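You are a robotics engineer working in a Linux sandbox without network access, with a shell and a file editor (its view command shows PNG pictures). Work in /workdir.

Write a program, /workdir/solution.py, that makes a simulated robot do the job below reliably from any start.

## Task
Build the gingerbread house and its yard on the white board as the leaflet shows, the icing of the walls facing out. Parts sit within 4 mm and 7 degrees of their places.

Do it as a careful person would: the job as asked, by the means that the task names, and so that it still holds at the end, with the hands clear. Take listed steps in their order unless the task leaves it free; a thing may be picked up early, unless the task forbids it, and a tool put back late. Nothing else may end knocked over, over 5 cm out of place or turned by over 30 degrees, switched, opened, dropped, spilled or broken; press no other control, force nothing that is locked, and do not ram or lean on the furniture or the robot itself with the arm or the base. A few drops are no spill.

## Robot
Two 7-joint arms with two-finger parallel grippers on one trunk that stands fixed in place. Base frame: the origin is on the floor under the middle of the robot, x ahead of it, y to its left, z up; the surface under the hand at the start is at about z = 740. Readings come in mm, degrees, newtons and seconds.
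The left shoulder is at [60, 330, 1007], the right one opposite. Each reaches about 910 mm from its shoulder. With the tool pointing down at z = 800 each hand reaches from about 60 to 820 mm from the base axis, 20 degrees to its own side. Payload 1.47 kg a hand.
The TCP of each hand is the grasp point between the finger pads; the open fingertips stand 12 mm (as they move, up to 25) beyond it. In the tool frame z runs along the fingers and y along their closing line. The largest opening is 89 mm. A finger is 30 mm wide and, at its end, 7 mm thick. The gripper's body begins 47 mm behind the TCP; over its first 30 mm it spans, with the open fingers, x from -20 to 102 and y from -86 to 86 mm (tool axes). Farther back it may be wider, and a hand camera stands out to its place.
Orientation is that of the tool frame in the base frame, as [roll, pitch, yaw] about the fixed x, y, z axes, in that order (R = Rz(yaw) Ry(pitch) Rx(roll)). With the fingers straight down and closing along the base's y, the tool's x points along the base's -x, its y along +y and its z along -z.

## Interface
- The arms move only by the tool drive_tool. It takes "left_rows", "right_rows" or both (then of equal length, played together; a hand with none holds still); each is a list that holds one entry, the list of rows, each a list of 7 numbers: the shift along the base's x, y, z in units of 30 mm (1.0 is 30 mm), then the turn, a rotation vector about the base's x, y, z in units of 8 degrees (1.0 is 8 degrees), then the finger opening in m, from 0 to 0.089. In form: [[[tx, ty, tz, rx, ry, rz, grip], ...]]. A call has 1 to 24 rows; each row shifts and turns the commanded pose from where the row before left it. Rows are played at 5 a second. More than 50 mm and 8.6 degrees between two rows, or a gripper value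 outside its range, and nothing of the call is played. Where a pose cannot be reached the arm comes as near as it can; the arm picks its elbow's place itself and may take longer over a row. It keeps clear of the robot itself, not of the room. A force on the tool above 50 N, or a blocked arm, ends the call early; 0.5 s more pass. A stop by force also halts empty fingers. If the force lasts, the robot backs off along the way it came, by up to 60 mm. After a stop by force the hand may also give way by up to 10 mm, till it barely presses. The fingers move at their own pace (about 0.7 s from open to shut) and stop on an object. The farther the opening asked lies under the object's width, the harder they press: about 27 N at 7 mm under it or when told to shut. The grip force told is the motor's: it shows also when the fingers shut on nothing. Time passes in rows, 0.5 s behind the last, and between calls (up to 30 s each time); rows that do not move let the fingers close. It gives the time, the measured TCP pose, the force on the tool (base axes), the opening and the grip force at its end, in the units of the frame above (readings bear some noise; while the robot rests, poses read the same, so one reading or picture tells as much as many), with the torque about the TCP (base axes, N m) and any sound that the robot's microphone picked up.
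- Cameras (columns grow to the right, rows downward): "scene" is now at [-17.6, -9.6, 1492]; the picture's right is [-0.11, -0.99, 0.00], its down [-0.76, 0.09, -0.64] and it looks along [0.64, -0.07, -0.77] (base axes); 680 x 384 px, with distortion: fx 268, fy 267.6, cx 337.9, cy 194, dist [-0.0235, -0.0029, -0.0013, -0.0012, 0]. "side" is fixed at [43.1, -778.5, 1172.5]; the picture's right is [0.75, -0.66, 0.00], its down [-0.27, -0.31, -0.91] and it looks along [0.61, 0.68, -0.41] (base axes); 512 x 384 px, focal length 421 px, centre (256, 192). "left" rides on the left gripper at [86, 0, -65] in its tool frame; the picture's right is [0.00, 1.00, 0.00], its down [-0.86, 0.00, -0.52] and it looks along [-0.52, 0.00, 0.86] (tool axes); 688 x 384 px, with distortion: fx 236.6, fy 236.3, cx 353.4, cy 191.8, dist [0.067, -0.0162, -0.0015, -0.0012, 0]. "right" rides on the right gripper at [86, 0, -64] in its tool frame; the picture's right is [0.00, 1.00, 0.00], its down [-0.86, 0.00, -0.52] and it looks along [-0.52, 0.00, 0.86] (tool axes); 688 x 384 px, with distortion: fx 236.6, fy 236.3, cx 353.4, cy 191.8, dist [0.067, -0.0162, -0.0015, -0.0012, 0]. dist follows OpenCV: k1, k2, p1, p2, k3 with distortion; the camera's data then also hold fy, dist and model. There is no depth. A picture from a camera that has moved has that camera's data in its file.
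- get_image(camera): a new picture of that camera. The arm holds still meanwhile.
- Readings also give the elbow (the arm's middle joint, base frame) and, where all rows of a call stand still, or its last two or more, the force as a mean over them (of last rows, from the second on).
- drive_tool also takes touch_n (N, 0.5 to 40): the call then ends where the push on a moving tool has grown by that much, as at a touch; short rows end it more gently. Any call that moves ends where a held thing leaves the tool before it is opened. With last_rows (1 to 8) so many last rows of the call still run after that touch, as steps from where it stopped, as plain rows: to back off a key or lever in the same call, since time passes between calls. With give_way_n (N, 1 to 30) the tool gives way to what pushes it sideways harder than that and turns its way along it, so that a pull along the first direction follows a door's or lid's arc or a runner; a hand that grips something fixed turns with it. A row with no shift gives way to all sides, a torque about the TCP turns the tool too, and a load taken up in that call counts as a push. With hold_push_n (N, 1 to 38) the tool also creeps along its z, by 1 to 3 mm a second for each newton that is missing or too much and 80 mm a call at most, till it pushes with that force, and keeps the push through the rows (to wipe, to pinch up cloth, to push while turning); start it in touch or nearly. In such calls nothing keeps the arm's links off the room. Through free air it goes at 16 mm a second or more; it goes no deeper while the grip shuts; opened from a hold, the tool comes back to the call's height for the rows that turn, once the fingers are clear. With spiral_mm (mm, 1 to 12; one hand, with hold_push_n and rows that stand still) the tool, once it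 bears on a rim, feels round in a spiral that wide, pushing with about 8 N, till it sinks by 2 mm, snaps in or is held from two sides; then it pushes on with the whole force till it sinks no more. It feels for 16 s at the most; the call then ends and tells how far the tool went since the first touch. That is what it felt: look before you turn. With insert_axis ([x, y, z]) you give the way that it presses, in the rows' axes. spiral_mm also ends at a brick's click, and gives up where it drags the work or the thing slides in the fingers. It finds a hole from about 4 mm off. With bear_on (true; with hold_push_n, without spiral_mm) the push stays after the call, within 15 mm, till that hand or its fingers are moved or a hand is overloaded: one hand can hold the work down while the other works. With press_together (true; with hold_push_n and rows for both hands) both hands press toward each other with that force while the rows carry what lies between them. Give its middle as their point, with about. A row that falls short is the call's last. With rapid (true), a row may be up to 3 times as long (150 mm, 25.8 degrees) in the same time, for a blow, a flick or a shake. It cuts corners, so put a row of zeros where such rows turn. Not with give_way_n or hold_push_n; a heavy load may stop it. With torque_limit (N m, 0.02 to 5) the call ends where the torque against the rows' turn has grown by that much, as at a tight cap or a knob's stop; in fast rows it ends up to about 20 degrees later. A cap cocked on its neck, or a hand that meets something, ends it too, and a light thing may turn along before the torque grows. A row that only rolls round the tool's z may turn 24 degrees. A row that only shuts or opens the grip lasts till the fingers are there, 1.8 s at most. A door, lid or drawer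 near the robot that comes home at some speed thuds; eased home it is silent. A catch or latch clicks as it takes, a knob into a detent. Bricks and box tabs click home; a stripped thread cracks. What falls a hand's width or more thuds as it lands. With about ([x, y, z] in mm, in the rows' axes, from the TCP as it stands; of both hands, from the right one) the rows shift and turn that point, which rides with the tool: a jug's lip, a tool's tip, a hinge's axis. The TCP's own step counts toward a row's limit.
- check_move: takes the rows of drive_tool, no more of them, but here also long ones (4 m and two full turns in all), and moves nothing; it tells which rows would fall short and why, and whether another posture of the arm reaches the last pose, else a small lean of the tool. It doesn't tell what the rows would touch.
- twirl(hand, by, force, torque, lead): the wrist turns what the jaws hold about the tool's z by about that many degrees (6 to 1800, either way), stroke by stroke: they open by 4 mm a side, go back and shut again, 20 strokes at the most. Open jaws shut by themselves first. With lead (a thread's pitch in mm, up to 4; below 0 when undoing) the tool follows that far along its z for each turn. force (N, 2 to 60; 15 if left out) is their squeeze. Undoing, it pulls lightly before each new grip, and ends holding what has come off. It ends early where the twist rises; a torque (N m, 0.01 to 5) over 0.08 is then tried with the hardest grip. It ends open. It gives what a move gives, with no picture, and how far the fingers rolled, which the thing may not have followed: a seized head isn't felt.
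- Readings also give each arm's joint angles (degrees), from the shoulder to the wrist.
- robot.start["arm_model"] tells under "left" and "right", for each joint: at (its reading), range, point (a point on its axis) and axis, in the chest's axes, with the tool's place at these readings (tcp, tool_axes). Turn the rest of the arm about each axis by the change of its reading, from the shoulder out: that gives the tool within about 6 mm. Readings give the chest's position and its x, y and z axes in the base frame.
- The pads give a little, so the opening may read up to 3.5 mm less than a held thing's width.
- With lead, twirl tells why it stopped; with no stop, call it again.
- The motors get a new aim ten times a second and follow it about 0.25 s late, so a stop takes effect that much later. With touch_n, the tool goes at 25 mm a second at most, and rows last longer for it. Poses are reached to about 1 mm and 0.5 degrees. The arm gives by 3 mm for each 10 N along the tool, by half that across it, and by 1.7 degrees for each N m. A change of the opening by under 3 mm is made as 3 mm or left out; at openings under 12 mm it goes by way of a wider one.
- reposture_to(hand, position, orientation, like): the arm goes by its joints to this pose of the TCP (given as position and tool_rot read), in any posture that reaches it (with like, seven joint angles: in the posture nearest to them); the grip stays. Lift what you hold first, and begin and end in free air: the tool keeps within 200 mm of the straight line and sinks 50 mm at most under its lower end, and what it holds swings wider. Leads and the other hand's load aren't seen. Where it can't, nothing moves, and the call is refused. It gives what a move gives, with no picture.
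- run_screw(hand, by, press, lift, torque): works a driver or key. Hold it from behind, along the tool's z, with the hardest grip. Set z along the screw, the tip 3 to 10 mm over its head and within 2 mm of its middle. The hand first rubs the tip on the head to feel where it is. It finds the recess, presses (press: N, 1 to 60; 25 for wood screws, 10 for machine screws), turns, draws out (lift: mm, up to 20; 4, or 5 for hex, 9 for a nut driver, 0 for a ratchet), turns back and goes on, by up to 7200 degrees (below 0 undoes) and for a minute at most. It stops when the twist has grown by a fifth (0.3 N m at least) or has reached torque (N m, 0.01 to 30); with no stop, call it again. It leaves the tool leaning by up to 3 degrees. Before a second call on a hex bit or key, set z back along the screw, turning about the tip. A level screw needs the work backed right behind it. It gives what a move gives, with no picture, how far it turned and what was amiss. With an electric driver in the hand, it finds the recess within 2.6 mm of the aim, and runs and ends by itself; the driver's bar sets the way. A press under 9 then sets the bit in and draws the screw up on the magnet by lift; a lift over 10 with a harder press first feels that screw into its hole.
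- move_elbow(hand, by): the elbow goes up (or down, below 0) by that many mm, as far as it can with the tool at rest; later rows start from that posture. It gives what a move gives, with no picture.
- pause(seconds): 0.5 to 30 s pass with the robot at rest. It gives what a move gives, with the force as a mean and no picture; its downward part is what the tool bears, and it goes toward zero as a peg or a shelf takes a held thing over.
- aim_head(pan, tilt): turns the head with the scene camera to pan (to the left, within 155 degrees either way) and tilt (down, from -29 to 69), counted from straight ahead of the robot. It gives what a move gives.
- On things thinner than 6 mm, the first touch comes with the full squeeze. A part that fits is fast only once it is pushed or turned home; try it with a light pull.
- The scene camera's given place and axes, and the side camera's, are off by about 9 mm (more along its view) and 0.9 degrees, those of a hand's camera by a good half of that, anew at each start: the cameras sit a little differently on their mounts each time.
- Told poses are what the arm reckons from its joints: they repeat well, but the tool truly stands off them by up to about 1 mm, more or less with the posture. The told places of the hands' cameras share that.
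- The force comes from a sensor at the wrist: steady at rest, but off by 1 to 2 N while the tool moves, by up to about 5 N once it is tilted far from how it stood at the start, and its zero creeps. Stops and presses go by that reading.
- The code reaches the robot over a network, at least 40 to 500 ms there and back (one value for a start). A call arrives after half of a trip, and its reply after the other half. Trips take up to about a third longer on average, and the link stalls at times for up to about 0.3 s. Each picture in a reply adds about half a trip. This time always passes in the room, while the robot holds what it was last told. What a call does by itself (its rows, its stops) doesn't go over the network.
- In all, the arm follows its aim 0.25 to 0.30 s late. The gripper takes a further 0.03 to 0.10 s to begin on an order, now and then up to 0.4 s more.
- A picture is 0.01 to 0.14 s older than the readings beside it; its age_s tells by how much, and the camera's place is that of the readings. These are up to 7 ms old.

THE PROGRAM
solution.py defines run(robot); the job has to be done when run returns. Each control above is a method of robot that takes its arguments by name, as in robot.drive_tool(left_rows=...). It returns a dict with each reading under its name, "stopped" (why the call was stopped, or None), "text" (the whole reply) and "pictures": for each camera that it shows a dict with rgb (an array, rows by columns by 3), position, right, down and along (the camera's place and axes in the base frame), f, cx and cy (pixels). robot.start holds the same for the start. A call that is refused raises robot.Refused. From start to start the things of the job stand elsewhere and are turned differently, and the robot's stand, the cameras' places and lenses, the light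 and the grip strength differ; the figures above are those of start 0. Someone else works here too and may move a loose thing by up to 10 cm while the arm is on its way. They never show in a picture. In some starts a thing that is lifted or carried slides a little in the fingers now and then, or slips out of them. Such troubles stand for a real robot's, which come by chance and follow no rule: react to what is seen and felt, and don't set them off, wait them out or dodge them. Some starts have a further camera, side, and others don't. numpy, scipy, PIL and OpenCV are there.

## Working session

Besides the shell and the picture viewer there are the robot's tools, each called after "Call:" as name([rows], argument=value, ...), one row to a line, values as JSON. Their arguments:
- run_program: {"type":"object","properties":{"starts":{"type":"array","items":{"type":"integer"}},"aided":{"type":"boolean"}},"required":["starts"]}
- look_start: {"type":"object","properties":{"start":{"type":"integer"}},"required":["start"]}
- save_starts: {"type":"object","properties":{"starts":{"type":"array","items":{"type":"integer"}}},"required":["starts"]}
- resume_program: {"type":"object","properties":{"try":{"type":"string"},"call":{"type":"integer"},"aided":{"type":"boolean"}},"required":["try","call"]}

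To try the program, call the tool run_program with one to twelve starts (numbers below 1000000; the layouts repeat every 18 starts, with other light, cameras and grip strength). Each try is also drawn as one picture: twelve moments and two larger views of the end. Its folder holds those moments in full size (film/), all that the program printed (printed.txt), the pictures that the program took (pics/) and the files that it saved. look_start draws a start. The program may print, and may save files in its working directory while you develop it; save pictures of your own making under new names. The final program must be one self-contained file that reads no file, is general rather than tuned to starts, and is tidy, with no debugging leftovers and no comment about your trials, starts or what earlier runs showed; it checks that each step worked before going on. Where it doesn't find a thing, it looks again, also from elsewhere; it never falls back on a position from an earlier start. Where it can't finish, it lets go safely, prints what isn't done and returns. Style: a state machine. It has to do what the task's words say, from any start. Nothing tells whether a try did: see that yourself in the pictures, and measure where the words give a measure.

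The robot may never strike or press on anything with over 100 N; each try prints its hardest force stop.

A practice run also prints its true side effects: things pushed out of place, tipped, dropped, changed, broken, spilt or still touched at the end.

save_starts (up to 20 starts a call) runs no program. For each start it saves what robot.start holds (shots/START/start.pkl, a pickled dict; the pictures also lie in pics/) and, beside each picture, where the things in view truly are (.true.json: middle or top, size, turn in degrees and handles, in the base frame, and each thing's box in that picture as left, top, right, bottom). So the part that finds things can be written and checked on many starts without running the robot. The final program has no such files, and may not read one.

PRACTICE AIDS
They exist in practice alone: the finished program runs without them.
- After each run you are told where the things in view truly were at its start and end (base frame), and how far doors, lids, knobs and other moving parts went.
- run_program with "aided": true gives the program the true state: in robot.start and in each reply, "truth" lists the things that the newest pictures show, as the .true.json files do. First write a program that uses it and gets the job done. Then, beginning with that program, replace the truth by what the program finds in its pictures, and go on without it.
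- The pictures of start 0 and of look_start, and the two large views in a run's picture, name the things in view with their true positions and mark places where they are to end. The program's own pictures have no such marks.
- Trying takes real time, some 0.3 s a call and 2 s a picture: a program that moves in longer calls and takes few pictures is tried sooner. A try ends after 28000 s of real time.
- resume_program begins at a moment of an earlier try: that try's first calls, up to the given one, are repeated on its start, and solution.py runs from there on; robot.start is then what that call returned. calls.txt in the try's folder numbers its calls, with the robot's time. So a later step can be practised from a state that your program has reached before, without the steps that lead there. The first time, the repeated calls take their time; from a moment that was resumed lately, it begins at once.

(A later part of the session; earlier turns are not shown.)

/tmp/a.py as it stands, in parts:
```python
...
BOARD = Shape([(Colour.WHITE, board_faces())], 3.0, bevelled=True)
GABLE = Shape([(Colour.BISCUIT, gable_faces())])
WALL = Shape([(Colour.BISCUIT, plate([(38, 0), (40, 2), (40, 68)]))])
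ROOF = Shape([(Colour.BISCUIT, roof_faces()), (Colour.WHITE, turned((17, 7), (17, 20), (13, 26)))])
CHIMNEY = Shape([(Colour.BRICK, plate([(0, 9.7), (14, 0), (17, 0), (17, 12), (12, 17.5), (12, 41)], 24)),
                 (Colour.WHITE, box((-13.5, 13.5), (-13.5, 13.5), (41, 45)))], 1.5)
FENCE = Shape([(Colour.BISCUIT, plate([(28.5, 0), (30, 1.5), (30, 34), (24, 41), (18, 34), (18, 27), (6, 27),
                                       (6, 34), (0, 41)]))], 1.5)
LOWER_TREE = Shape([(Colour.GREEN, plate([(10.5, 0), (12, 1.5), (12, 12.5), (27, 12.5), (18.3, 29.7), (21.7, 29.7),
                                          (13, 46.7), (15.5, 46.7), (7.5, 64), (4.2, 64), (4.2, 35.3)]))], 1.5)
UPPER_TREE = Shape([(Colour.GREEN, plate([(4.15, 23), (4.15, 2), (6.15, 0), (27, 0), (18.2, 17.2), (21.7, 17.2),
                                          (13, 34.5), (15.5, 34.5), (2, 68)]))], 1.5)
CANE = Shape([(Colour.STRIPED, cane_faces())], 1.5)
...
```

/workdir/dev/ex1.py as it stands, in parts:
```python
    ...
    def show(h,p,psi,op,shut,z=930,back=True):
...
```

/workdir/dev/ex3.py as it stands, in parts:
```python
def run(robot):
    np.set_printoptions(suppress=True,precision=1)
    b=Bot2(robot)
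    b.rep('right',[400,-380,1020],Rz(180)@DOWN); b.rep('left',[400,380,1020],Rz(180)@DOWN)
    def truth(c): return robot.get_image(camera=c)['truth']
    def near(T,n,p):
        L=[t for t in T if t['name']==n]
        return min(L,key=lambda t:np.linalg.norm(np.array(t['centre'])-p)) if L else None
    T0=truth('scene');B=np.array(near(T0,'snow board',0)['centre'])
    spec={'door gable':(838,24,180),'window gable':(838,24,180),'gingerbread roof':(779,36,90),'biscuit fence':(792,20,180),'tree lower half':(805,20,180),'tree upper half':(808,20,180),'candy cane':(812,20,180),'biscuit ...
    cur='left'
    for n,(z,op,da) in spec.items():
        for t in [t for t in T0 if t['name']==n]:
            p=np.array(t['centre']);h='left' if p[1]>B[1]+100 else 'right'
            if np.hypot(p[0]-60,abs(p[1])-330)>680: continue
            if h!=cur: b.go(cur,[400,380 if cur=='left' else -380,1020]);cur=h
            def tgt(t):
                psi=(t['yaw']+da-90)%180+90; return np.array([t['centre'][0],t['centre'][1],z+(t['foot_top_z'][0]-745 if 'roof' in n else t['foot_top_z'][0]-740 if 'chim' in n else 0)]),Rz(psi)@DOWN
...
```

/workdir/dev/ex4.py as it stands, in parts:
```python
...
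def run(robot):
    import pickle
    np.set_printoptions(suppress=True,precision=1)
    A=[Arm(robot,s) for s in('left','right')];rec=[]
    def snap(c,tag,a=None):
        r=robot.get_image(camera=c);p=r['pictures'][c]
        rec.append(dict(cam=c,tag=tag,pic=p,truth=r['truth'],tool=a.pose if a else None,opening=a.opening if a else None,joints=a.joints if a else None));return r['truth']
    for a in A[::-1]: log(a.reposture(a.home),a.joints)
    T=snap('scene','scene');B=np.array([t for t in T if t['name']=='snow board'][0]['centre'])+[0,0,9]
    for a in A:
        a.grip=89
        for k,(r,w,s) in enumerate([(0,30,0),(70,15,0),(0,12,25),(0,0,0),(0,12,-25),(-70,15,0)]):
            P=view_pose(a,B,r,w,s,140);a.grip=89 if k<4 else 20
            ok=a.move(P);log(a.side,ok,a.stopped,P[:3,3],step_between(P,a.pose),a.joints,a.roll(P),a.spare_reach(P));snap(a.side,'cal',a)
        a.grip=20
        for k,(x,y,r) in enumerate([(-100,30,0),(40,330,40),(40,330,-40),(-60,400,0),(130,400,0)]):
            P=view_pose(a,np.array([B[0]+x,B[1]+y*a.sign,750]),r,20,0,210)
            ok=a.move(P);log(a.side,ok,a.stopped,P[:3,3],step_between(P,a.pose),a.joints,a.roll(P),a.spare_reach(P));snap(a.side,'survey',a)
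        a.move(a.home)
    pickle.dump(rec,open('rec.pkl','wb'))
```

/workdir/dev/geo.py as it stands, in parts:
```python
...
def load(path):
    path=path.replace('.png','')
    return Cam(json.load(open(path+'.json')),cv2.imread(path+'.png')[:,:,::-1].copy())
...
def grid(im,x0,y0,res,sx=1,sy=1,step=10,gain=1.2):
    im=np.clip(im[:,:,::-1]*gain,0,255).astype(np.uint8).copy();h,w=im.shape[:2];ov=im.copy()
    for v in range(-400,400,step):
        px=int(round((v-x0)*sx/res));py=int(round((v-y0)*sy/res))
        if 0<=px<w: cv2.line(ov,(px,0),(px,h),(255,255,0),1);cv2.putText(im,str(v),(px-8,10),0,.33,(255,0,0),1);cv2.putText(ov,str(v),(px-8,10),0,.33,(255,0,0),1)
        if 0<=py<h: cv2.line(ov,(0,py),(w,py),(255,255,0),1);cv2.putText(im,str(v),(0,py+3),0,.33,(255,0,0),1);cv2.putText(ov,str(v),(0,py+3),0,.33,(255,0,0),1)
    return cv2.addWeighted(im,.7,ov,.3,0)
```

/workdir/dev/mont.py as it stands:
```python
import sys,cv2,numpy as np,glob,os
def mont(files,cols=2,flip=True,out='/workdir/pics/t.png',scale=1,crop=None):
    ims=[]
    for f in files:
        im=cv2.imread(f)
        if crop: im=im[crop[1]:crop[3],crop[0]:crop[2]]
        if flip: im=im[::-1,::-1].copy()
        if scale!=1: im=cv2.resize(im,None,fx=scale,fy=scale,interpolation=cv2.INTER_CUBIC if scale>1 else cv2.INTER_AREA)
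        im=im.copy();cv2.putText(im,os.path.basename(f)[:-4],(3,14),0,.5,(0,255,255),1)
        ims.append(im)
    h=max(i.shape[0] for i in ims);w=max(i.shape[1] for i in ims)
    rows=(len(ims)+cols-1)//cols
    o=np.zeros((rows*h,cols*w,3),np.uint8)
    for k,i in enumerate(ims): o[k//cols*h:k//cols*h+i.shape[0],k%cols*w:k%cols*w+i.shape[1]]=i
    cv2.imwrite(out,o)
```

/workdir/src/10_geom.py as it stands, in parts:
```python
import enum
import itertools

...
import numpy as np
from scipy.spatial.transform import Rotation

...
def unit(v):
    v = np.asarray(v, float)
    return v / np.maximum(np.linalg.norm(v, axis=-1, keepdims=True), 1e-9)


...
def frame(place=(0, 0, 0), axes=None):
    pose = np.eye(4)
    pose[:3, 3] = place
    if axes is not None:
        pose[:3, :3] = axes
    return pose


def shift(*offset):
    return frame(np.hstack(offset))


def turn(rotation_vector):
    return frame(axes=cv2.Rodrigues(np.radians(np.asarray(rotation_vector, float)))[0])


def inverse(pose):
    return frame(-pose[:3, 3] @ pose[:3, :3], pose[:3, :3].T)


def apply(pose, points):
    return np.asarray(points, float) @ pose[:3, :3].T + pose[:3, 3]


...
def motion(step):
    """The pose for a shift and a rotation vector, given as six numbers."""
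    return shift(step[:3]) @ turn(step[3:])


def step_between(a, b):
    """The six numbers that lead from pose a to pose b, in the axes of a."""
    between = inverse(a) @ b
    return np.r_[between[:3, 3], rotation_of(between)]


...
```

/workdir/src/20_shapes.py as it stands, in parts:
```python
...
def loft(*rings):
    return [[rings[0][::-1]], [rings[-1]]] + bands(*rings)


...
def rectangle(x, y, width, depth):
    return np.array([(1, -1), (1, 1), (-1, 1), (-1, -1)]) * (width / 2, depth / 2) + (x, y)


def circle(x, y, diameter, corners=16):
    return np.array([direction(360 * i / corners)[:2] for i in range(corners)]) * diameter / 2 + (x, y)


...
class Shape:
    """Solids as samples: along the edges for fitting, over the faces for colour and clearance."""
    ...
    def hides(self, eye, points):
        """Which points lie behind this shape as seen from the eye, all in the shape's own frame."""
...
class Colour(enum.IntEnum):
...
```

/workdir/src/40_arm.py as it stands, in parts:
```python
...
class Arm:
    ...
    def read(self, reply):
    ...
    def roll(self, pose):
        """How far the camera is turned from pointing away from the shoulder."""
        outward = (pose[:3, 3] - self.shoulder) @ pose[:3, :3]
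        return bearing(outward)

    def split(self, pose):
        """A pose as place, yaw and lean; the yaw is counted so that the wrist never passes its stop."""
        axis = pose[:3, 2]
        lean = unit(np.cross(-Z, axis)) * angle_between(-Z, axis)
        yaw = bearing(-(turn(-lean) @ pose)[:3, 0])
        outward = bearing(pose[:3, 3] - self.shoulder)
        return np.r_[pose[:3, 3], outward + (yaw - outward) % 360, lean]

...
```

```bash
cd /workdir/src; cat > 27_hand.py <<'E'
# ------------------------------------------------------------------ the hand

PAD_HALF_WIDTH = 15.5


def fingertip(opening):
    """How far the fingertips stand beyond the TCP."""
    return np.sqrt(55 ** 2 - (opening / 2 - 8.6) ** 2) - 30


@functools.lru_cache(None)
def hand_sections(opening):
    """The hand in the tool frame as convex outlines in y and z, each with its span in x."""
    inner, tip = opening / 2, fingertip(opening)
    pivot, joint = np.array([35, -91]), np.array([inner + 26.4, tip - 61])
    link = unit(joint - pivot)
    knuckle = pivot + 46 * link + 29 * np.array([link[1], -link[0]])
    finger = [((-PAD_HALF_WIDTH, PAD_HALF_WIDTH), [(inner, tip), (inner + 7, tip), (inner + 7, tip - 39), (inner, tip - 39)]),
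              ((-8, 8), [(inner + 7, tip - 9), (inner + 13, tip - 16), (inner + 19, tip - 39), joint + (8, 2),
                         joint - (0, 8), (inner + 4, tip - 50)]),
              ((-8, 8), [joint + (0, 8), knuckle + 7 * link, knuckle - 7 * link, pivot + (8, -6), pivot - (8, 0)]),
              ((-15, 15), [(inner + 5, tip - 43), (inner + 14, tip - 40), (inner + 18, tip - 48), (27, -78), (13, -78)])]
    body = [((-27, 27), rectangle(0, -85, 110, 76)), ((-45, 45), rectangle(0, -190, 100, 140)),
            ((70, 110), rectangle(0, -73, 50, 50)), ((27, 80), rectangle(0, -105, 50, 40)),
            ((-60, -27), rectangle(0, -99, 60, 42))]
    sections = [(span, np.array(outline, float) * (side, 1)) for span, outline in finger for side in (-1, 1)] + body
    return [(span, cv2.convexHull(np.float32(outline))[:, 0].astype(float)) for span, outline in sections]


@functools.lru_cache(None)
def finger_shape(opening):
    return Shape([(Colour.OTHER, loft(*[np.insert(outline, 0, x, axis=1) for x in span]))
                  for span, outline in hand_sections(opening)[:-4]], 8.0)


def hand_gap(opening, points):
    """About the least distance from the hand to points in the tool frame; below zero inside it."""
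    least = np.inf
    for (low, high), outline in hand_sections(round(opening)):
        across = np.maximum(low - points[:, 0], points[:, 0] - high)
        sides = unit(np.roll(outline, -1, 0) - outline)[:, ::-1] * (1, -1)
        within = (points[:, 1:] @ sides.T - (outline * sides).sum(1)).max(1)
        gaps = np.where((across > 0) & (within > 0), np.hypot(across, within), np.maximum(across, within))
        least = min(least, gaps.min(initial=np.inf))
    return least


E
sed -i 's/^import itertools/import functools\nimport itertools/' 10_geom.py
cat > 30_view.py <<'E'
# ------------------------------------------------------------------ pictures


class View:
    """A picture with its camera; for a hand's camera also the tool's pose and opening."""

    def __init__(self, picture, tool=None, opening=0.0, correction=np.eye(4)):
        left, _, right = np.linalg.svd(np.array([picture['right'], picture['down'], picture['along']], float).T)
        self.told = frame(picture['position'], left @ right)
        self.pose = self.told @ correction
        self.tool, self.opening = tool, opening
        self.focal = np.array([picture['f'], picture.get('fy', picture['f'])], float)
        self.centre = np.array([picture['cx'], picture['cy']], float)
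        self.distortion = np.array(picture.get('dist', np.zeros(5)), float)
        self.rgb = np.asarray(picture['rgb'], np.float32)
        self.size = np.array(self.rgb.shape[1::-1])

    @property
    def eye(self):
        return self.pose[:3, 3]

    def project(self, points):
        """Pixels of points in the base frame; far outside the picture for what the lens can't see."""
        local = (points - self.eye) @ self.pose[:3, :3]
        depth = np.maximum(local[..., 2], 1e-3)
        x, y = local[..., 0] / depth, local[..., 1] / depth
        k1, k2, p1, p2, k3 = self.distortion
        r = np.minimum(x * x + y * y, 3.2)
        radial = 1 + r * (k1 + r * (k2 + r * k3))
        return np.stack([x * radial + 2 * p1 * x * y + p2 * (r + 2 * x * x),
                         y * radial + 2 * p2 * x * y + p1 * (r + 2 * y * y)], -1) * self.focal + self.centre

    def rays(self, pixels):
        flat = (np.asarray(pixels, float).reshape(-1, 1, 2) - self.centre) / self.focal
        flat = cv2.undistortPoints(flat, np.eye(3), self.distortion)[:, 0]
        return unit(np.c_[flat, np.ones(len(flat))] @ self.pose[:3, :3].T)

    def at_height(self, pixels, z):
        rays = self.rays(pixels)
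        return self.eye + rays * ((z - self.eye[2]) / np.minimum(rays[:, 2], -1e-3))[:, None]

    def contains(self, pixels, margin=4):
        return ((pixels > margin) & (pixels < self.size - 1 - margin)).all(-1)

    def sees(self, points, bodies):
        """Which points are in the picture and hidden neither by the fingers nor by one of the bodies."""
        seen = self.contains(self.project(points))
        if self.tool is not None:
            bodies = [*bodies, (finger_shape(round(self.opening)), self.tool)]
        for shape, pose in bodies:
            back = inverse(pose)
            seen[seen] = ~shape.hides(apply(back, self.eye), apply(back, points[seen]))
        return seen

    def outline(self, shape, pose, bodies):
        """Indices of the edge samples of a shape that should show."""
        towards = unit(apply(inverse(pose), self.eye) - shape.edge)
        a, b = (towards * shape.normal_a).sum(1), (towards * shape.normal_b).sum(1)
        shown = np.flatnonzero((a * b < 0) | (shape.crease & (np.minimum(a, b) > 0.12)))
        return shown[self.sees(apply(pose, shape.edge[shown]), [(shape, pose), *bodies])]

    @functools.cached_property
    def contrast(self):
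        """Channels in which a step means much the same in light and in shade."""
        red, green, blue = np.moveaxis(np.sqrt(self.rgb + 10), -1, 0)
        return np.dstack([(red + green + blue) / 3, red - green, (red + green) / 2 - blue])

    def steps(self, pixels, along, reach):
        """The three clearest steps across the direction along at each pixel: offsets and strengths."""
        across = along[:, ::-1] * (-1, 1)
        offsets = np.arange(-reach - 2.5, reach + 2.6, 0.5)
        profile = 0
        for aside in (-1, 0, 1):
            spots = ((pixels + aside * along)[:, None] + across[:, None] * offsets[:, None]).astype(np.float32)
            profile = profile + cv2.remap(self.contrast, spots, None, cv2.INTER_CUBIC, borderMode=cv2.BORDER_REPLICATE)
        slope = np.linalg.norm(gaussian_filter1d(profile, 1.3, axis=1, order=1), axis=2)[:, 4:-4] * 2 / 3
        before, here, after = slope[:, :-2], slope[:, 1:-1], slope[:, 2:]
        peaks = np.where((here >= before) & (here > after), here, 0)
        places = offsets[5:-5] + 0.25 * np.clip((before - after) / np.minimum(before + after - 2 * here, -1e-6), -1, 1)
        best = np.argsort(-peaks, 1)[:, :3]
        return across, np.take_along_axis(places, best, 1), np.take_along_axis(peaks, best, 1)


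E
cat > 33_fit.py <<'E'
# ------------------------------------------------------------------ fitting shapes to pictures

Fit = collections.namedtuple('Fit', 'pose information support samples')
WEAK_STEP = 0.22


def fit(shape, pose, views, spread, bodies=(), reaches=(4, 2.5, 2)):
    """Moves a shape so that its edges lie on the pictures' edges.

    spread tells how far it may have moved along and about its own axes; bodies may hide it.
    The result's support is the share of its visible edges that the pictures confirm.
    """
    start, prior = pose, np.diag(1 / np.square(np.maximum(spread, 1e-3)))
    nudges = np.array([motion(0.01 * step) for step in np.eye(6)])
    information, agreement = prior, []
    for reach in reaches:
        matches = []
        for view in views:
            shown = view.outline(shape, pose, bodies)
            if len(shown):
                points = shape.edge[shown]
                pixels = view.project(apply(pose, points))
                along = view.project(apply(pose, points + shape.along[shown])) - pixels
                across, offsets, strengths = view.steps(pixels, unit(along), reach)
                clarity = strengths ** 2 / (strengths ** 2 + WEAK_STEP ** 2) * strengths / (strengths[:, :1] + 1e-6)
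                weight = np.minimum(np.linalg.norm(along, axis=1), 1)
                matches.append((view, points, across, (pixels * across).sum(1)[:, None] + offsets, clarity, weight))
        for width in np.geomspace(reach * 0.6, max(reach * 0.25, 0.6), 4):
            information, pull, agreement = prior.copy(), -prior @ step_between(start, pose), []
            for view, points, across, found, clarity, weight in matches:
                here = (view.project(apply(pose, points)) * across).sum(1)
                slopes = np.array([(view.project(apply(pose @ nudge, points)) * across).sum(1) - here
                                   for nudge in nudges]).T / 0.01
                errors = found - here[:, None]
                trust = clarity * np.exp(-0.5 * (errors / width) ** 2)
                trust *= weight[:, None] / (trust.sum(1, keepdims=True) + 0.3)
                information += slopes.T @ (slopes * trust.sum(1, keepdims=True))
                pull += slopes.T @ (trust * errors).sum(1)
                agreement.append(np.c_[(clarity * np.exp(-0.5 * errors ** 2)).max(1) * weight, weight])
            pose = pose @ motion(1.3 * np.linalg.solve(information, pull))
    confirmed, samples = np.vstack(agreement).sum(0) if agreement else (0.0, 0.0)
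    return Fit(pose, information - prior, confirmed / max(samples, 1), samples)


E
sed -i 's/^import enum/import collections\nimport enum/; s/^from scipy.spatial/from scipy.ndimage import gaussian_filter1d\nfrom scipy.spatial/' 10_geom.py
cd ../dev; cat > lib.py <<'E'
import glob,pickle,json,os,time,sys
for _f in sorted(glob.glob('/workdir/src/*.py')): exec(compile(open(_f).read(),_f,'exec'))
np.set_printoptions(suppress=True,precision=2,linewidth=170)
def picfile(p):
    p=p.replace('.png','');d=json.load(open(p+'.json'));d['rgb']=cv2.imread(p+'.png')[:,:,::-1].copy();return d
def draw(view,items,scale=2,bodies=None,gain=1.0,crop=None,flip=True,label=''):
    im=cv2.resize(np.clip(view.rgb[:,:,::-1]*gain,0,255).astype(np.uint8),None,fx=scale,fy=scale,interpolation=cv2.INTER_CUBIC);allp=[]
    for k,(sh,T) in enumerate(items):
        s=view.outline(sh,T,[b for b in (items if bodies is None else bodies) if b[1] is not T])
        uv=(view.project(apply(T,sh.edge[s]))+.5)*scale-.5;allp+=list(uv)
        for u in uv: cv2.circle(im,(int(u[0]*16),int(u[1]*16)),10,(255,255,0),-1,cv2.LINE_AA,4)
    if crop and len(allp):
        c=(np.min(allp,0)+np.max(allp,0))/2;im=cv2.getRectSubPix(im,crop,(float(round(c[0]))+.5,float(round(c[1]))+.5))
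    elif crop: im=im[:crop[1],:crop[0]]
    if flip: im=im[::-1,::-1].copy()
    if label: cv2.putText(im,label,(3,14),0,.5,(0,255,255),1)
    return im
def sheet(ims,cols,out='/workdir/pics/t.png'):
    h=max(i.shape[0] for i in ims);w=max(i.shape[1] for i in ims);o=np.zeros((-(-len(ims)//cols)*h,cols*w,3),np.uint8)
    for k,i in enumerate(ims): o[k//cols*h:k//cols*h+i.shape[0],k%cols*w:k%cols*w+i.shape[1]]=i
    cv2.imwrite(out,o)
SH={'snow board':BOARD,'door gable':GABLE,'window gable':GABLE,'gingerbread wall':WALL,'gingerbread roof':ROOF,'biscuit chimney':CHIMNEY,'biscuit fence':FENCE,'tree lower half':LOWER_TREE,'tree upper half':UPPER_TREE,'candy cane':CANE}
def tpose(t):
    sh=SH[t['name']];return sh,shift(t['centre'])@turn(Z*t['yaw'])@shift(-sh.middle)
E
cat > t3.py <<'E'
from lib import *
P='../runs/005_start8/pics/'
print(open('../runs/005_start8/calls.txt').read().split('\n')[48:66])
M=np.load('m8.npy');print(M)
E
python3 t3.py | cut -c1-1500
```

```text
['49 67.9 s get_image', '50 68.0 s get_image', '51 69.9 s drive_tool', '52 70.0 s get_image', '53 70.1 s get_image', '54 73.2 s drive_tool', '55 73.2 s get_image', '56 74.7 s drive_tool', '57 74.7 s get_image', '58 77.8 s drive_tool', '59 77.9 s get_image', '60 79.5 s drive_tool', '61 81.8 s drive_tool', '62 82.8 s drive_tool', '63 82.8 s get_image', '64 85.5 s drive_tool', '65 85.6 s get_image', '66 87.5 s drive_tool']
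[[  4.16   2.17 -15.16  -0.5    0.34   0.07   0.59]
 [ -0.83   3.3   -1.68   0.1    0.07  -0.18   0.57]]
```

```bash
cd /workdir/dev; cat > t3.py <<'E'
from lib import *
P='../runs/005_start8/pics/'
M=np.load('m8.npy');S=pickle.load(open('../shots/8/start.pkl','rb'))
def mount(h):
    T=frame(S[h+'_position'],Rotation.from_euler('xyz',S[h+'_tool_rot'],degrees=True).as_matrix());return inverse(T)@View(S['pictures'][h]).told
def cor(m): return shift(m[:3])@turn(-m[3:6])
ims=[]
for a,b,w in (('050_right','051_left',89),('053_right','054_left',50),('056_right','057_left',25),('060_right','061_left',0),('063_right','064_left',0)):
    v=View(picfile(P+a),correction=cor(M[1]));v.focal*=1.0057;T=View(picfile(P+b)).told@inverse(mount('left'))
    sh=Shape([(Colour.OTHER, loft(*[np.insert(o, 0, x, axis=1) for x in span])) for span, o in hand_sections(w)], 3.0)
    ims.append(draw(v,[(sh,T)],1.4,gain=1.6,flip=False,label=a))
sheet(ims[:4],2)
E
python3 t3.py; grep -n "grip=" ../runs/005_start8/solution.py | tail -12 | cut -c1-200
```

```text
10:        s.r=robot; s.last=robot.start; s.grip={h:min(.089,robot.start[h+'_opening']/1000) for h in('left','right')}
13:    def go(s,h,p=None,R=None,grip=None,step=35,turn=8,hold=0,**kw):
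86:        b.go('left',grip=g,hold=4); b.snap('right'); b.snap('left')
94:        b.go(h,[p[0],p[1],950],R,grip=op); b.go(h,p+[0,0,50],R); b.snap(h)
96:        b.go(h,grip=shut,hold=3); print('grip',b.last[h+'_gripper_force'],b.last[h+'_opening']); p1,R1=b.pose(h)
104:        b.go(h,grip=op,hold=2); b.go(h,[p[0],p[1],950],R1,step=20)
108:    b.go('right',home['right'],Rz(180)@DOWN,grip=89)
109:    b.go('left',[450,250,1000],Rz(180)@DOWN,grip=89);b.go('left',[450,250,1000],Rz(270)@DOWN,grip=89); viewer('left',925,170)
```

View /workdir/pics/t.png

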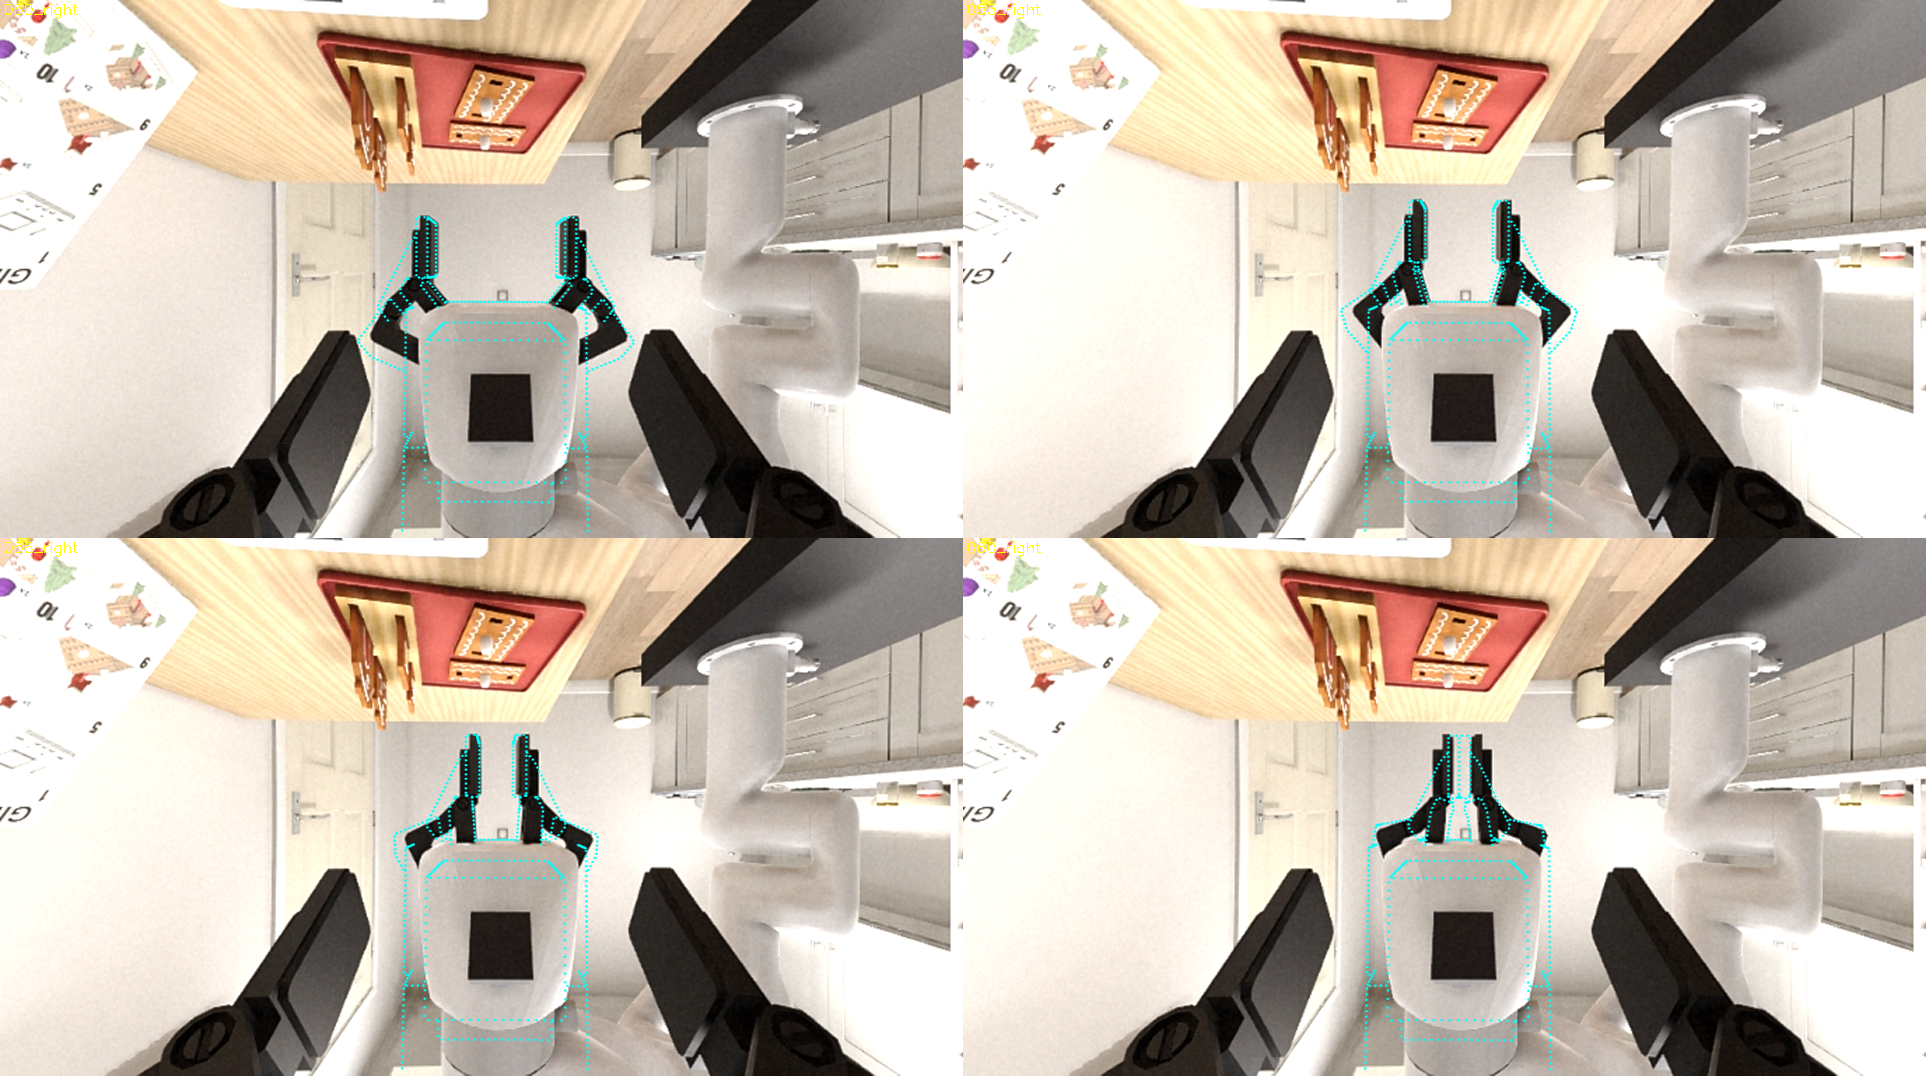

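```bash
cd /workdir/dev; sed -n 83,90p ../runs/005_start8/solution.py | cut -c1-200; cat >> t3.py <<'E'
import geo
ims=[]
for a,b in (('050_right','051_left'),('056_right','057_left'),('060_right','061_left')):
    v=View(picfile(P+a),correction=cor(M[1]));v.focal*=1.0057;T=View(picfile(P+b)).told@inverse(mount('left'))
    yy,zz=np.meshgrid(np.arange(-20,100,.2),np.arange(-100,35,.2));Q=apply(T,np.stack([yy*0-6,yy,zz],-1))
    im=cv2.remap(v.rgb,v.project(Q).astype(np.float32),None,cv2.INTER_CUBIC);ims.append(geo.grid(np.clip(im,0,255)**.6*9.5,-20,-100,.2,gain=1.))
sheet(ims,3)
E
python3 t3.py
```

```text
    b.go('right',[450,-250,1000],Rz(90)@DOWN); viewer('right',980,230)
    b.go('left',[450,20,960],Rz(90)@DOWN)
    for g in (89,50,25,12,0):
        b.go('left',grip=g,hold=4); b.snap('right'); b.snap('left')
    b.go('left',R=Rz(180)@DOWN); b.snap('right')
    viewer('right',1080,260); b.snap('right')
    b.go('left',R=Rz(90)@DOWN); b.snap('right')
    viewer('right')
```

View /workdir/pics/t.png

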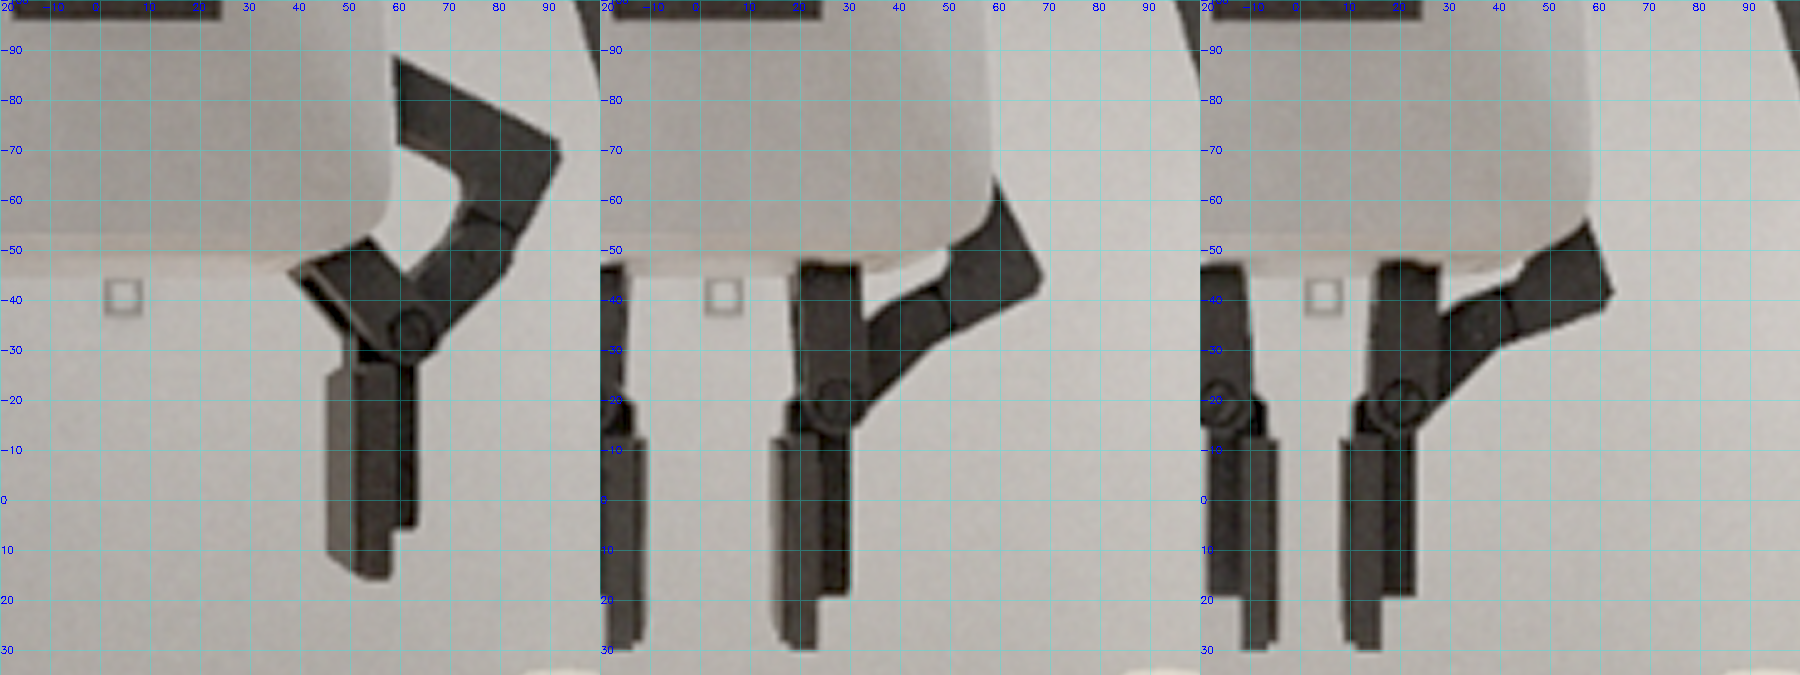

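```bash
cd /workdir/src; python3 - <<'E'
s=open('27_hand.py').read()
a=s.index("    knuckle = pivot");b=s.index("    body = ")
s=s[:a]+'''    knuckle = pivot + 46 * link + 27 * np.array([link[1], -link[0]])
    finger = [((-PAD_HALF_WIDTH, PAD_HALF_WIDTH), rectangle(inner + 3.5, tip - 19.5, 7, 39)),
              ((-10, 10), rectangle(inner + 10.5, tip - 25.5, 7, 33)),
              ((-8, 8), [(inner + 15, tip - 42), joint + (6, 1), joint - (0, 8), (inner + 4, tip - 50)]),
              ((-8, 8), [joint + (4, 3), joint - (4, 0), knuckle + 2 * link, knuckle - 2 * link, pivot + (8, -6)]),
              ((-15, 15), [(inner + 4, tip - 45), (inner + 11, tip - 40), (inner + 17, tip - 47), (27, -78), (13, -78)])]
'''+s[b:]
s=s.replace("hand_sections(opening)[:-4]","hand_sections(opening)[:10]")
open('27_hand.py','w').write(s)
E
cd ../dev; cat > t4.py <<'E'
from lib import *
from scipy.optimize import least_squares
# full bundle with lens terms, to see what needs calibrating
def load(d): return pickle.load(open(d+'/rec.pkl','rb'))
def mk(r,c=np.eye(4)): return View(r['pic'],r['tool'],r['opening'] or 0,c)
if __name__=='__main__':
  ims=[]
  for d in sorted(glob.glob('../runs/010*'))[:4]:
    R=load(d);B=tpose([t for t in R[0]['truth'] if t['name']=='snow board'][0])[1]
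    for r in [r for r in R if r['tag']=='cal'][::4]:
        v=mk(r);t=time.time();f=fit(BOARD,B,[v],[8,8,12,1,1,1],reaches=(14,10,6,3,2));print(d[-2:],r['cam'],step_between(B,f.pose),round(f.support,2),int(f.samples),round(time.time()-t,2))
        ims.append(draw(v,[(BOARD,f.pose)],.9))
  sheet(ims,3)
E
python3 t4.py
```

```text
36 left [ -3.92  -1.55 -10.59  -0.31  -0.03  -0.12] 0.91 715 0.07
36 left [-2.19 -6.14 -8.79 -0.31 -0.27 -0.12] 0.91 525 0.06
36 right [ 5.19  6.28  8.69 -0.32  0.02 -0.19] 0.91 597 0.05
37 left [-2.36  0.96 11.48 -0.03 -0.04  0.26] 0.88 677 0.05
37 left [-3.96  6.38  9.31 -0.1  -0.04  0.36] 0.92 494 0.04
37 right [-0.84 -6.84  2.99 -0.75  0.05  0.21] 0.92 619 0.05
39 left [ 1.46  2.25  3.8  -0.13 -0.32  0.36] 0.9 700 0.06
39 left [ 0.97  3.49  2.2  -0.25 -0.4   0.47] 0.91 550 0.05
39 right [-0.95  8.07 -4.55  0.66 -0.09  0.58] 0.94 569 0.05
42 left [ 5.14 -0.38  2.25 -0.3  -0.34  0.01] 0.9 701 0.06
42 left [ 3.16  0.56  3.09 -0.44 -0.38  0.18] 0.92 605 0.06
42 right [ 2.33  2.24  9.85 -0.1   0.22  0.32] 0.91 537 0.05
```

View /workdir/pics/t.png

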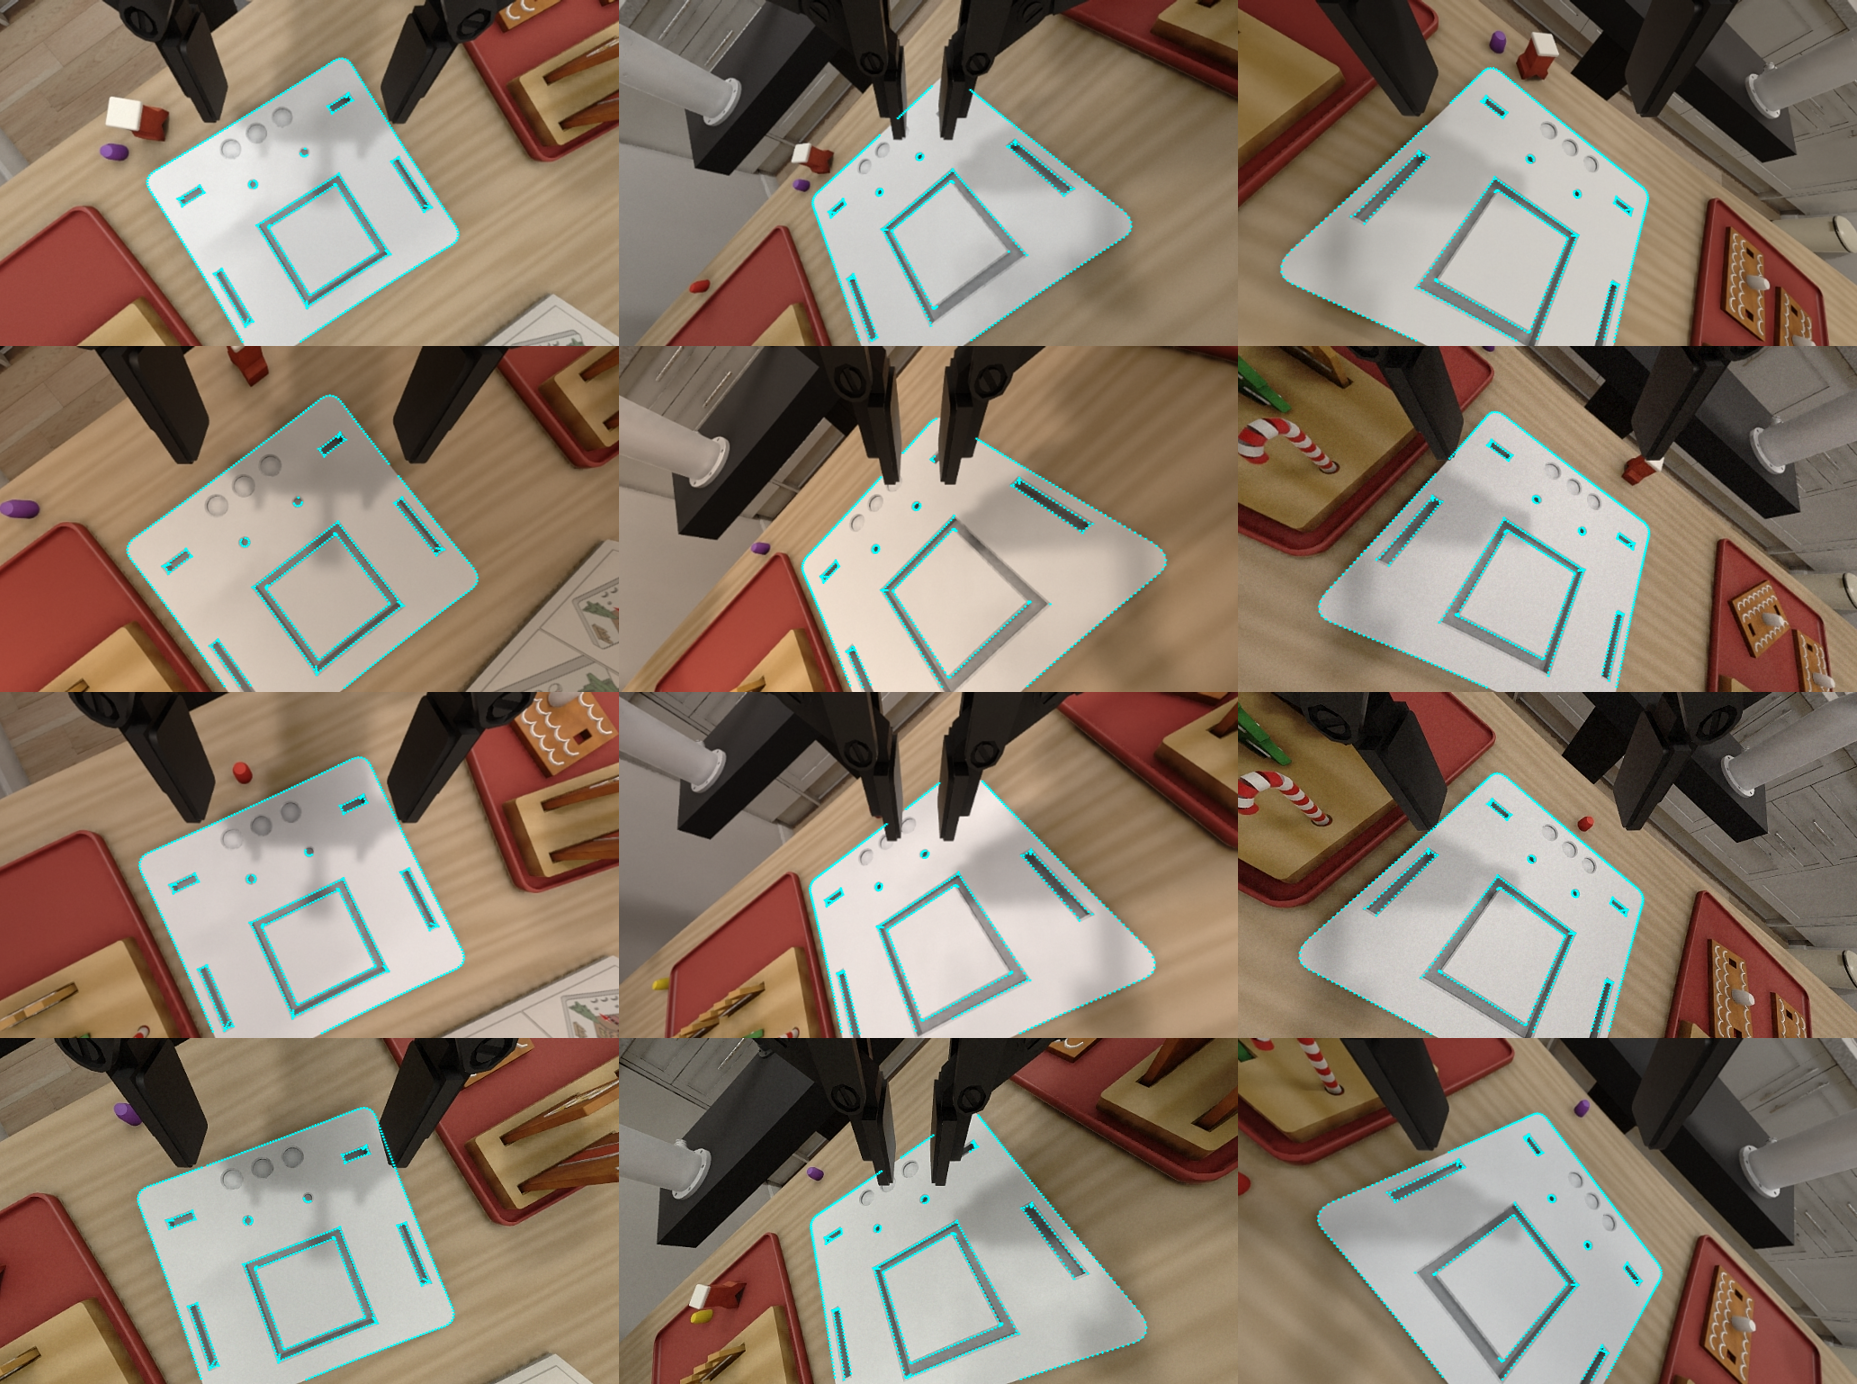

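```bash
cd /workdir/dev; cat > t5.py <<'E'
from t4 import *
def matches(v,T):
    s=v.outline(BOARD,T,[]);P=BOARD.edge[s];u=v.project(apply(T,P));al=unit(v.project(apply(T,P+BOARD.along[s]))-u)
    ac,off,st=v.steps(u,al,2);ok=(st[:,0]>.4)&(np.abs(off[:,0])<1.2);return s[ok],ac[ok],((u*ac).sum(1)+off[:,0])[ok]
E=[]
for d in sorted(glob.glob('../runs/010*')):
    R=load(d);B=tpose([t for t in R[0]['truth'] if t['name']=='snow board'][0])[1]
    for h in('left','right'):
        V=[mk(r) for r in R if r['tag']=='cal' and r['cam']==h];F=[fit(BOARD,B,[v],[8,8,12,1,1,1],reaches=(14,10,6,3,2)).pose for v in V]
        Ms=[matches(v,T) for v,T in zip(V,F)];f0,c0,d0=V[0].focal.copy(),V[0].centre.copy(),V[0].distortion.copy()
        def res(x):
            o=[]
            for i,(v,T,(s,ac,q)) in enumerate(zip(V,F,Ms)):
                v.focal=f0*(1+x[0]/100);v.centre=c0+x[1:3];v.distortion=d0+[x[3]/100,0,0,0,0]
                o.append((v.project(apply(T@motion(x[4+6*i:10+6*i]),BOARD.edge[s]))*ac).sum(1)-q)
            return np.concatenate(o)
        o=least_squares(res,np.zeros(40),loss='soft_l1',f_scale=.2,max_nfev=12);print(d[-2:],h,f0,c0,o.x[:4],np.median(np.abs(o.fun)).round(3))
E
python3 t5.py
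```

```text
36 left [236.6 236.3] [353.4 191.8] [ 0.61 -0.64 -0.8   1.11] 0.157
36 right [236.6 236.3] [353.4 191.8] [ 0.69 -0.38 -0.57  0.89] 0.153
37 left [236.6 236.3] [353.4 191.8] [ 0.43 -0.44 -0.96  0.86] 0.164
37 right [236.6 236.3] [353.4 191.8] [ 0.7  -0.5  -0.74  0.99] 0.165
39 left [236.6 236.3] [353.4 191.8] [ 0.61 -0.39 -0.97  1.04] 0.169
39 right [236.6 236.3] [353.4 191.8] [ 0.83 -0.38 -0.65  0.89] 0.134
42 left [236.6 236.3] [353.4 191.8] [ 0.66 -0.32 -0.56  0.96] 0.136
42 right [236.6 236.3] [353.4 191.8] [ 0.31 -0.4  -1.04  0.99] 0.174
43 left [236.6 236.3] [353.4 191.8] [ 0.71 -0.61 -0.68  1.39] 0.188
43 right [236.6 236.3] [353.4 191.8] [ 0.8  -0.45 -0.62  0.87] 0.14
45 left [236.6 236.3] [353.4 191.8] [ 0.15 -0.37 -0.95  0.63] 0.128
45 right [236.6 236.3] [353.4 191.8] [ 0.54 -0.37 -1.15  1.03] 0.213
46 left [236.6 236.3] [353.4 191.8] [ 0.5  -0.22 -0.63  0.86] 0.133
46 right [236.6 236.3] [353.4 191.8] [ 0.9  -0.74 -0.83  1.03] 0.195
48 left [236.6 236.3] [353.4 191.8] [ 0.56 -0.44 -0.89  1.  ] 0.172
48 right [236.6 236.3] [353.4 191.8] [ 0.51 -0.41 -1.01  0.98] 0.173
49 left [236.6 236.3] [353.4 191.8] [ 0.63 -0.5  -0.65  1.06] 0.136
49 right [236.6 236.3] [353.4 191.8] [ 0.56 -0.51 -1.26  0.97] 0.178
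```

```bash
cd /workdir/dev; cat > t5.py <<'E'
from t4 import *
def matches(v,T):
    s=v.outline(BOARD,T,[]);P=BOARD.edge[s];u=v.project(apply(T,P));al=unit(v.project(apply(T,P+BOARD.along[s]))-u)
    ac,off,st=v.steps(u,al,2);ok=(st[:,0]>.4)&(np.abs(off[:,0])<1.2);return s[ok],ac[ok],((u*ac).sum(1)+off[:,0])[ok]
P=BOARD.edge;A=BOARD.along;ax=np.abs(P[:,0]);y=P[:,1];sx=np.sign(P[:,0]);hor=np.abs(A[:,2])<.1
outer=(ax>118)|(np.abs(y)>108)|((ax>110)&(np.abs(y)>100));house=(ax<54)&(y>-12)&~outer;fence=(ax>100)&(y>0)&~outer;tree=(ax>70)&(y<-60)&~outer;cane=(ax<40)&(y<-40)&~outer
isl=house&(ax<45)&(np.abs(y-40)<44);sy=np.sign(y-40)
def D(m,dx=0,dy=0,dz=0): return np.c_[m*dx,m*dy,m*dz]*1.
G=dict(ox=D(outer&(P[:,2]>-1),sx),oy=D(outer&(P[:,2]>-1),0,np.sign(y)),obx=D(outer&(P[:,2]<-1),sx,np.sign(y)),hy=D(house,0,1),gox=D(house&~isl,sx),goy=D(house&~isl,0,sy),gix=D(isl,sx),giy=D(isl,0,sy),fx=D(fence,sx),fy=D(fence,0,1),fw=D(fence,sx*np.sign(ax-109)),fl=D(fence,0,sy),tx=D(tree,sx),ty=D(tree,0,1),tl=D(tree,sx*np.sign(ax-92)),tw=D(tree,0,np.sign(y+72)),cx=D(cane,sx),cy=D(cane,0,1),cr=D(cane,sx*(ax-32)/4.2,(y+48)/4.2),bz=D(~outer&(P[:,2]<-.5),0,0,1))
for k in ('ox','oy'): G.pop(k) if len(sys.argv)>1 else None
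rows=[];names=['f','asp','cx','cy','k1','k2','p1','p2']+list(G)
for d in sorted(glob.glob('../runs/010*')):
    R=load(d);B=tpose([t for t in R[0]['truth'] if t['name']=='snow board'][0])[1]
    for r in [r for r in R if r['tag']=='cal']:
        v=mk(r);T=fit(BOARD,B,[v],[8,8,12,1,1,1],reaches=(14,10,6,3,2)).pose;s,ac,q=matches(v,T);f0,c0,d0=v.focal.copy(),v.centre.copy(),v.distortion.copy()
        def res(x):
            v.focal=f0*(1+x[6]/100)*[1,1+x[7]/100];v.centre=c0+x[8:10];v.distortion=d0+np.r_[x[10:14],0]/100
            return (v.project(apply(T@motion(x[:6]),P[s]+sum(a*g[s] for a,g in zip(x[14:],G.values()))))*ac).sum(1)-q
        n=6+len(names);r0=res(np.zeros(n));J=np.array([(res(e*.01)-r0)/.01 for e in np.eye(n)]).T
        w=1/np.sqrt(1+(r0/.4)**2);J*=w[:,None];r0*=w;Q,_=np.linalg.qr(J[:,:6]);M=np.c_[J[:,6:],r0];rows.append(M-Q@(Q.T@M))
M=np.vstack(rows);x=np.linalg.solve(M[:,:-1].T@M[:,:-1]+np.eye(len(names))*.1,-M[:,:-1].T@M[:,-1]);print({k:round(float(a),2) for k,a in zip(names,x)},np.std(M[:,-1]),np.std(M[:,:-1]@x+M[:,-1]))
E
python3 t5.py 1
```

```text
{'f': 0.06, 'asp': 0.04, 'cx': -0.01, 'cy': -0.04, 'k1': 0.24, 'k2': -0.07, 'p1': 0.09, 'p2': 0.05, 'obx': 0.0, 'hy': -0.07, 'gox': -0.16, 'goy': -0.01, 'gix': 0.09, 'giy': -0.0, 'fx': -0.09, 'fy': -0.04, 'fw': -0.1, 'fl': 0.04, 'tx': -0.08, 'ty': 0.02, 'tl': -0.03, 'tw': -0.11, 'cr': -0.08, 'bz': -0.44} 0.18600890038960333 0.15009118404085348
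```

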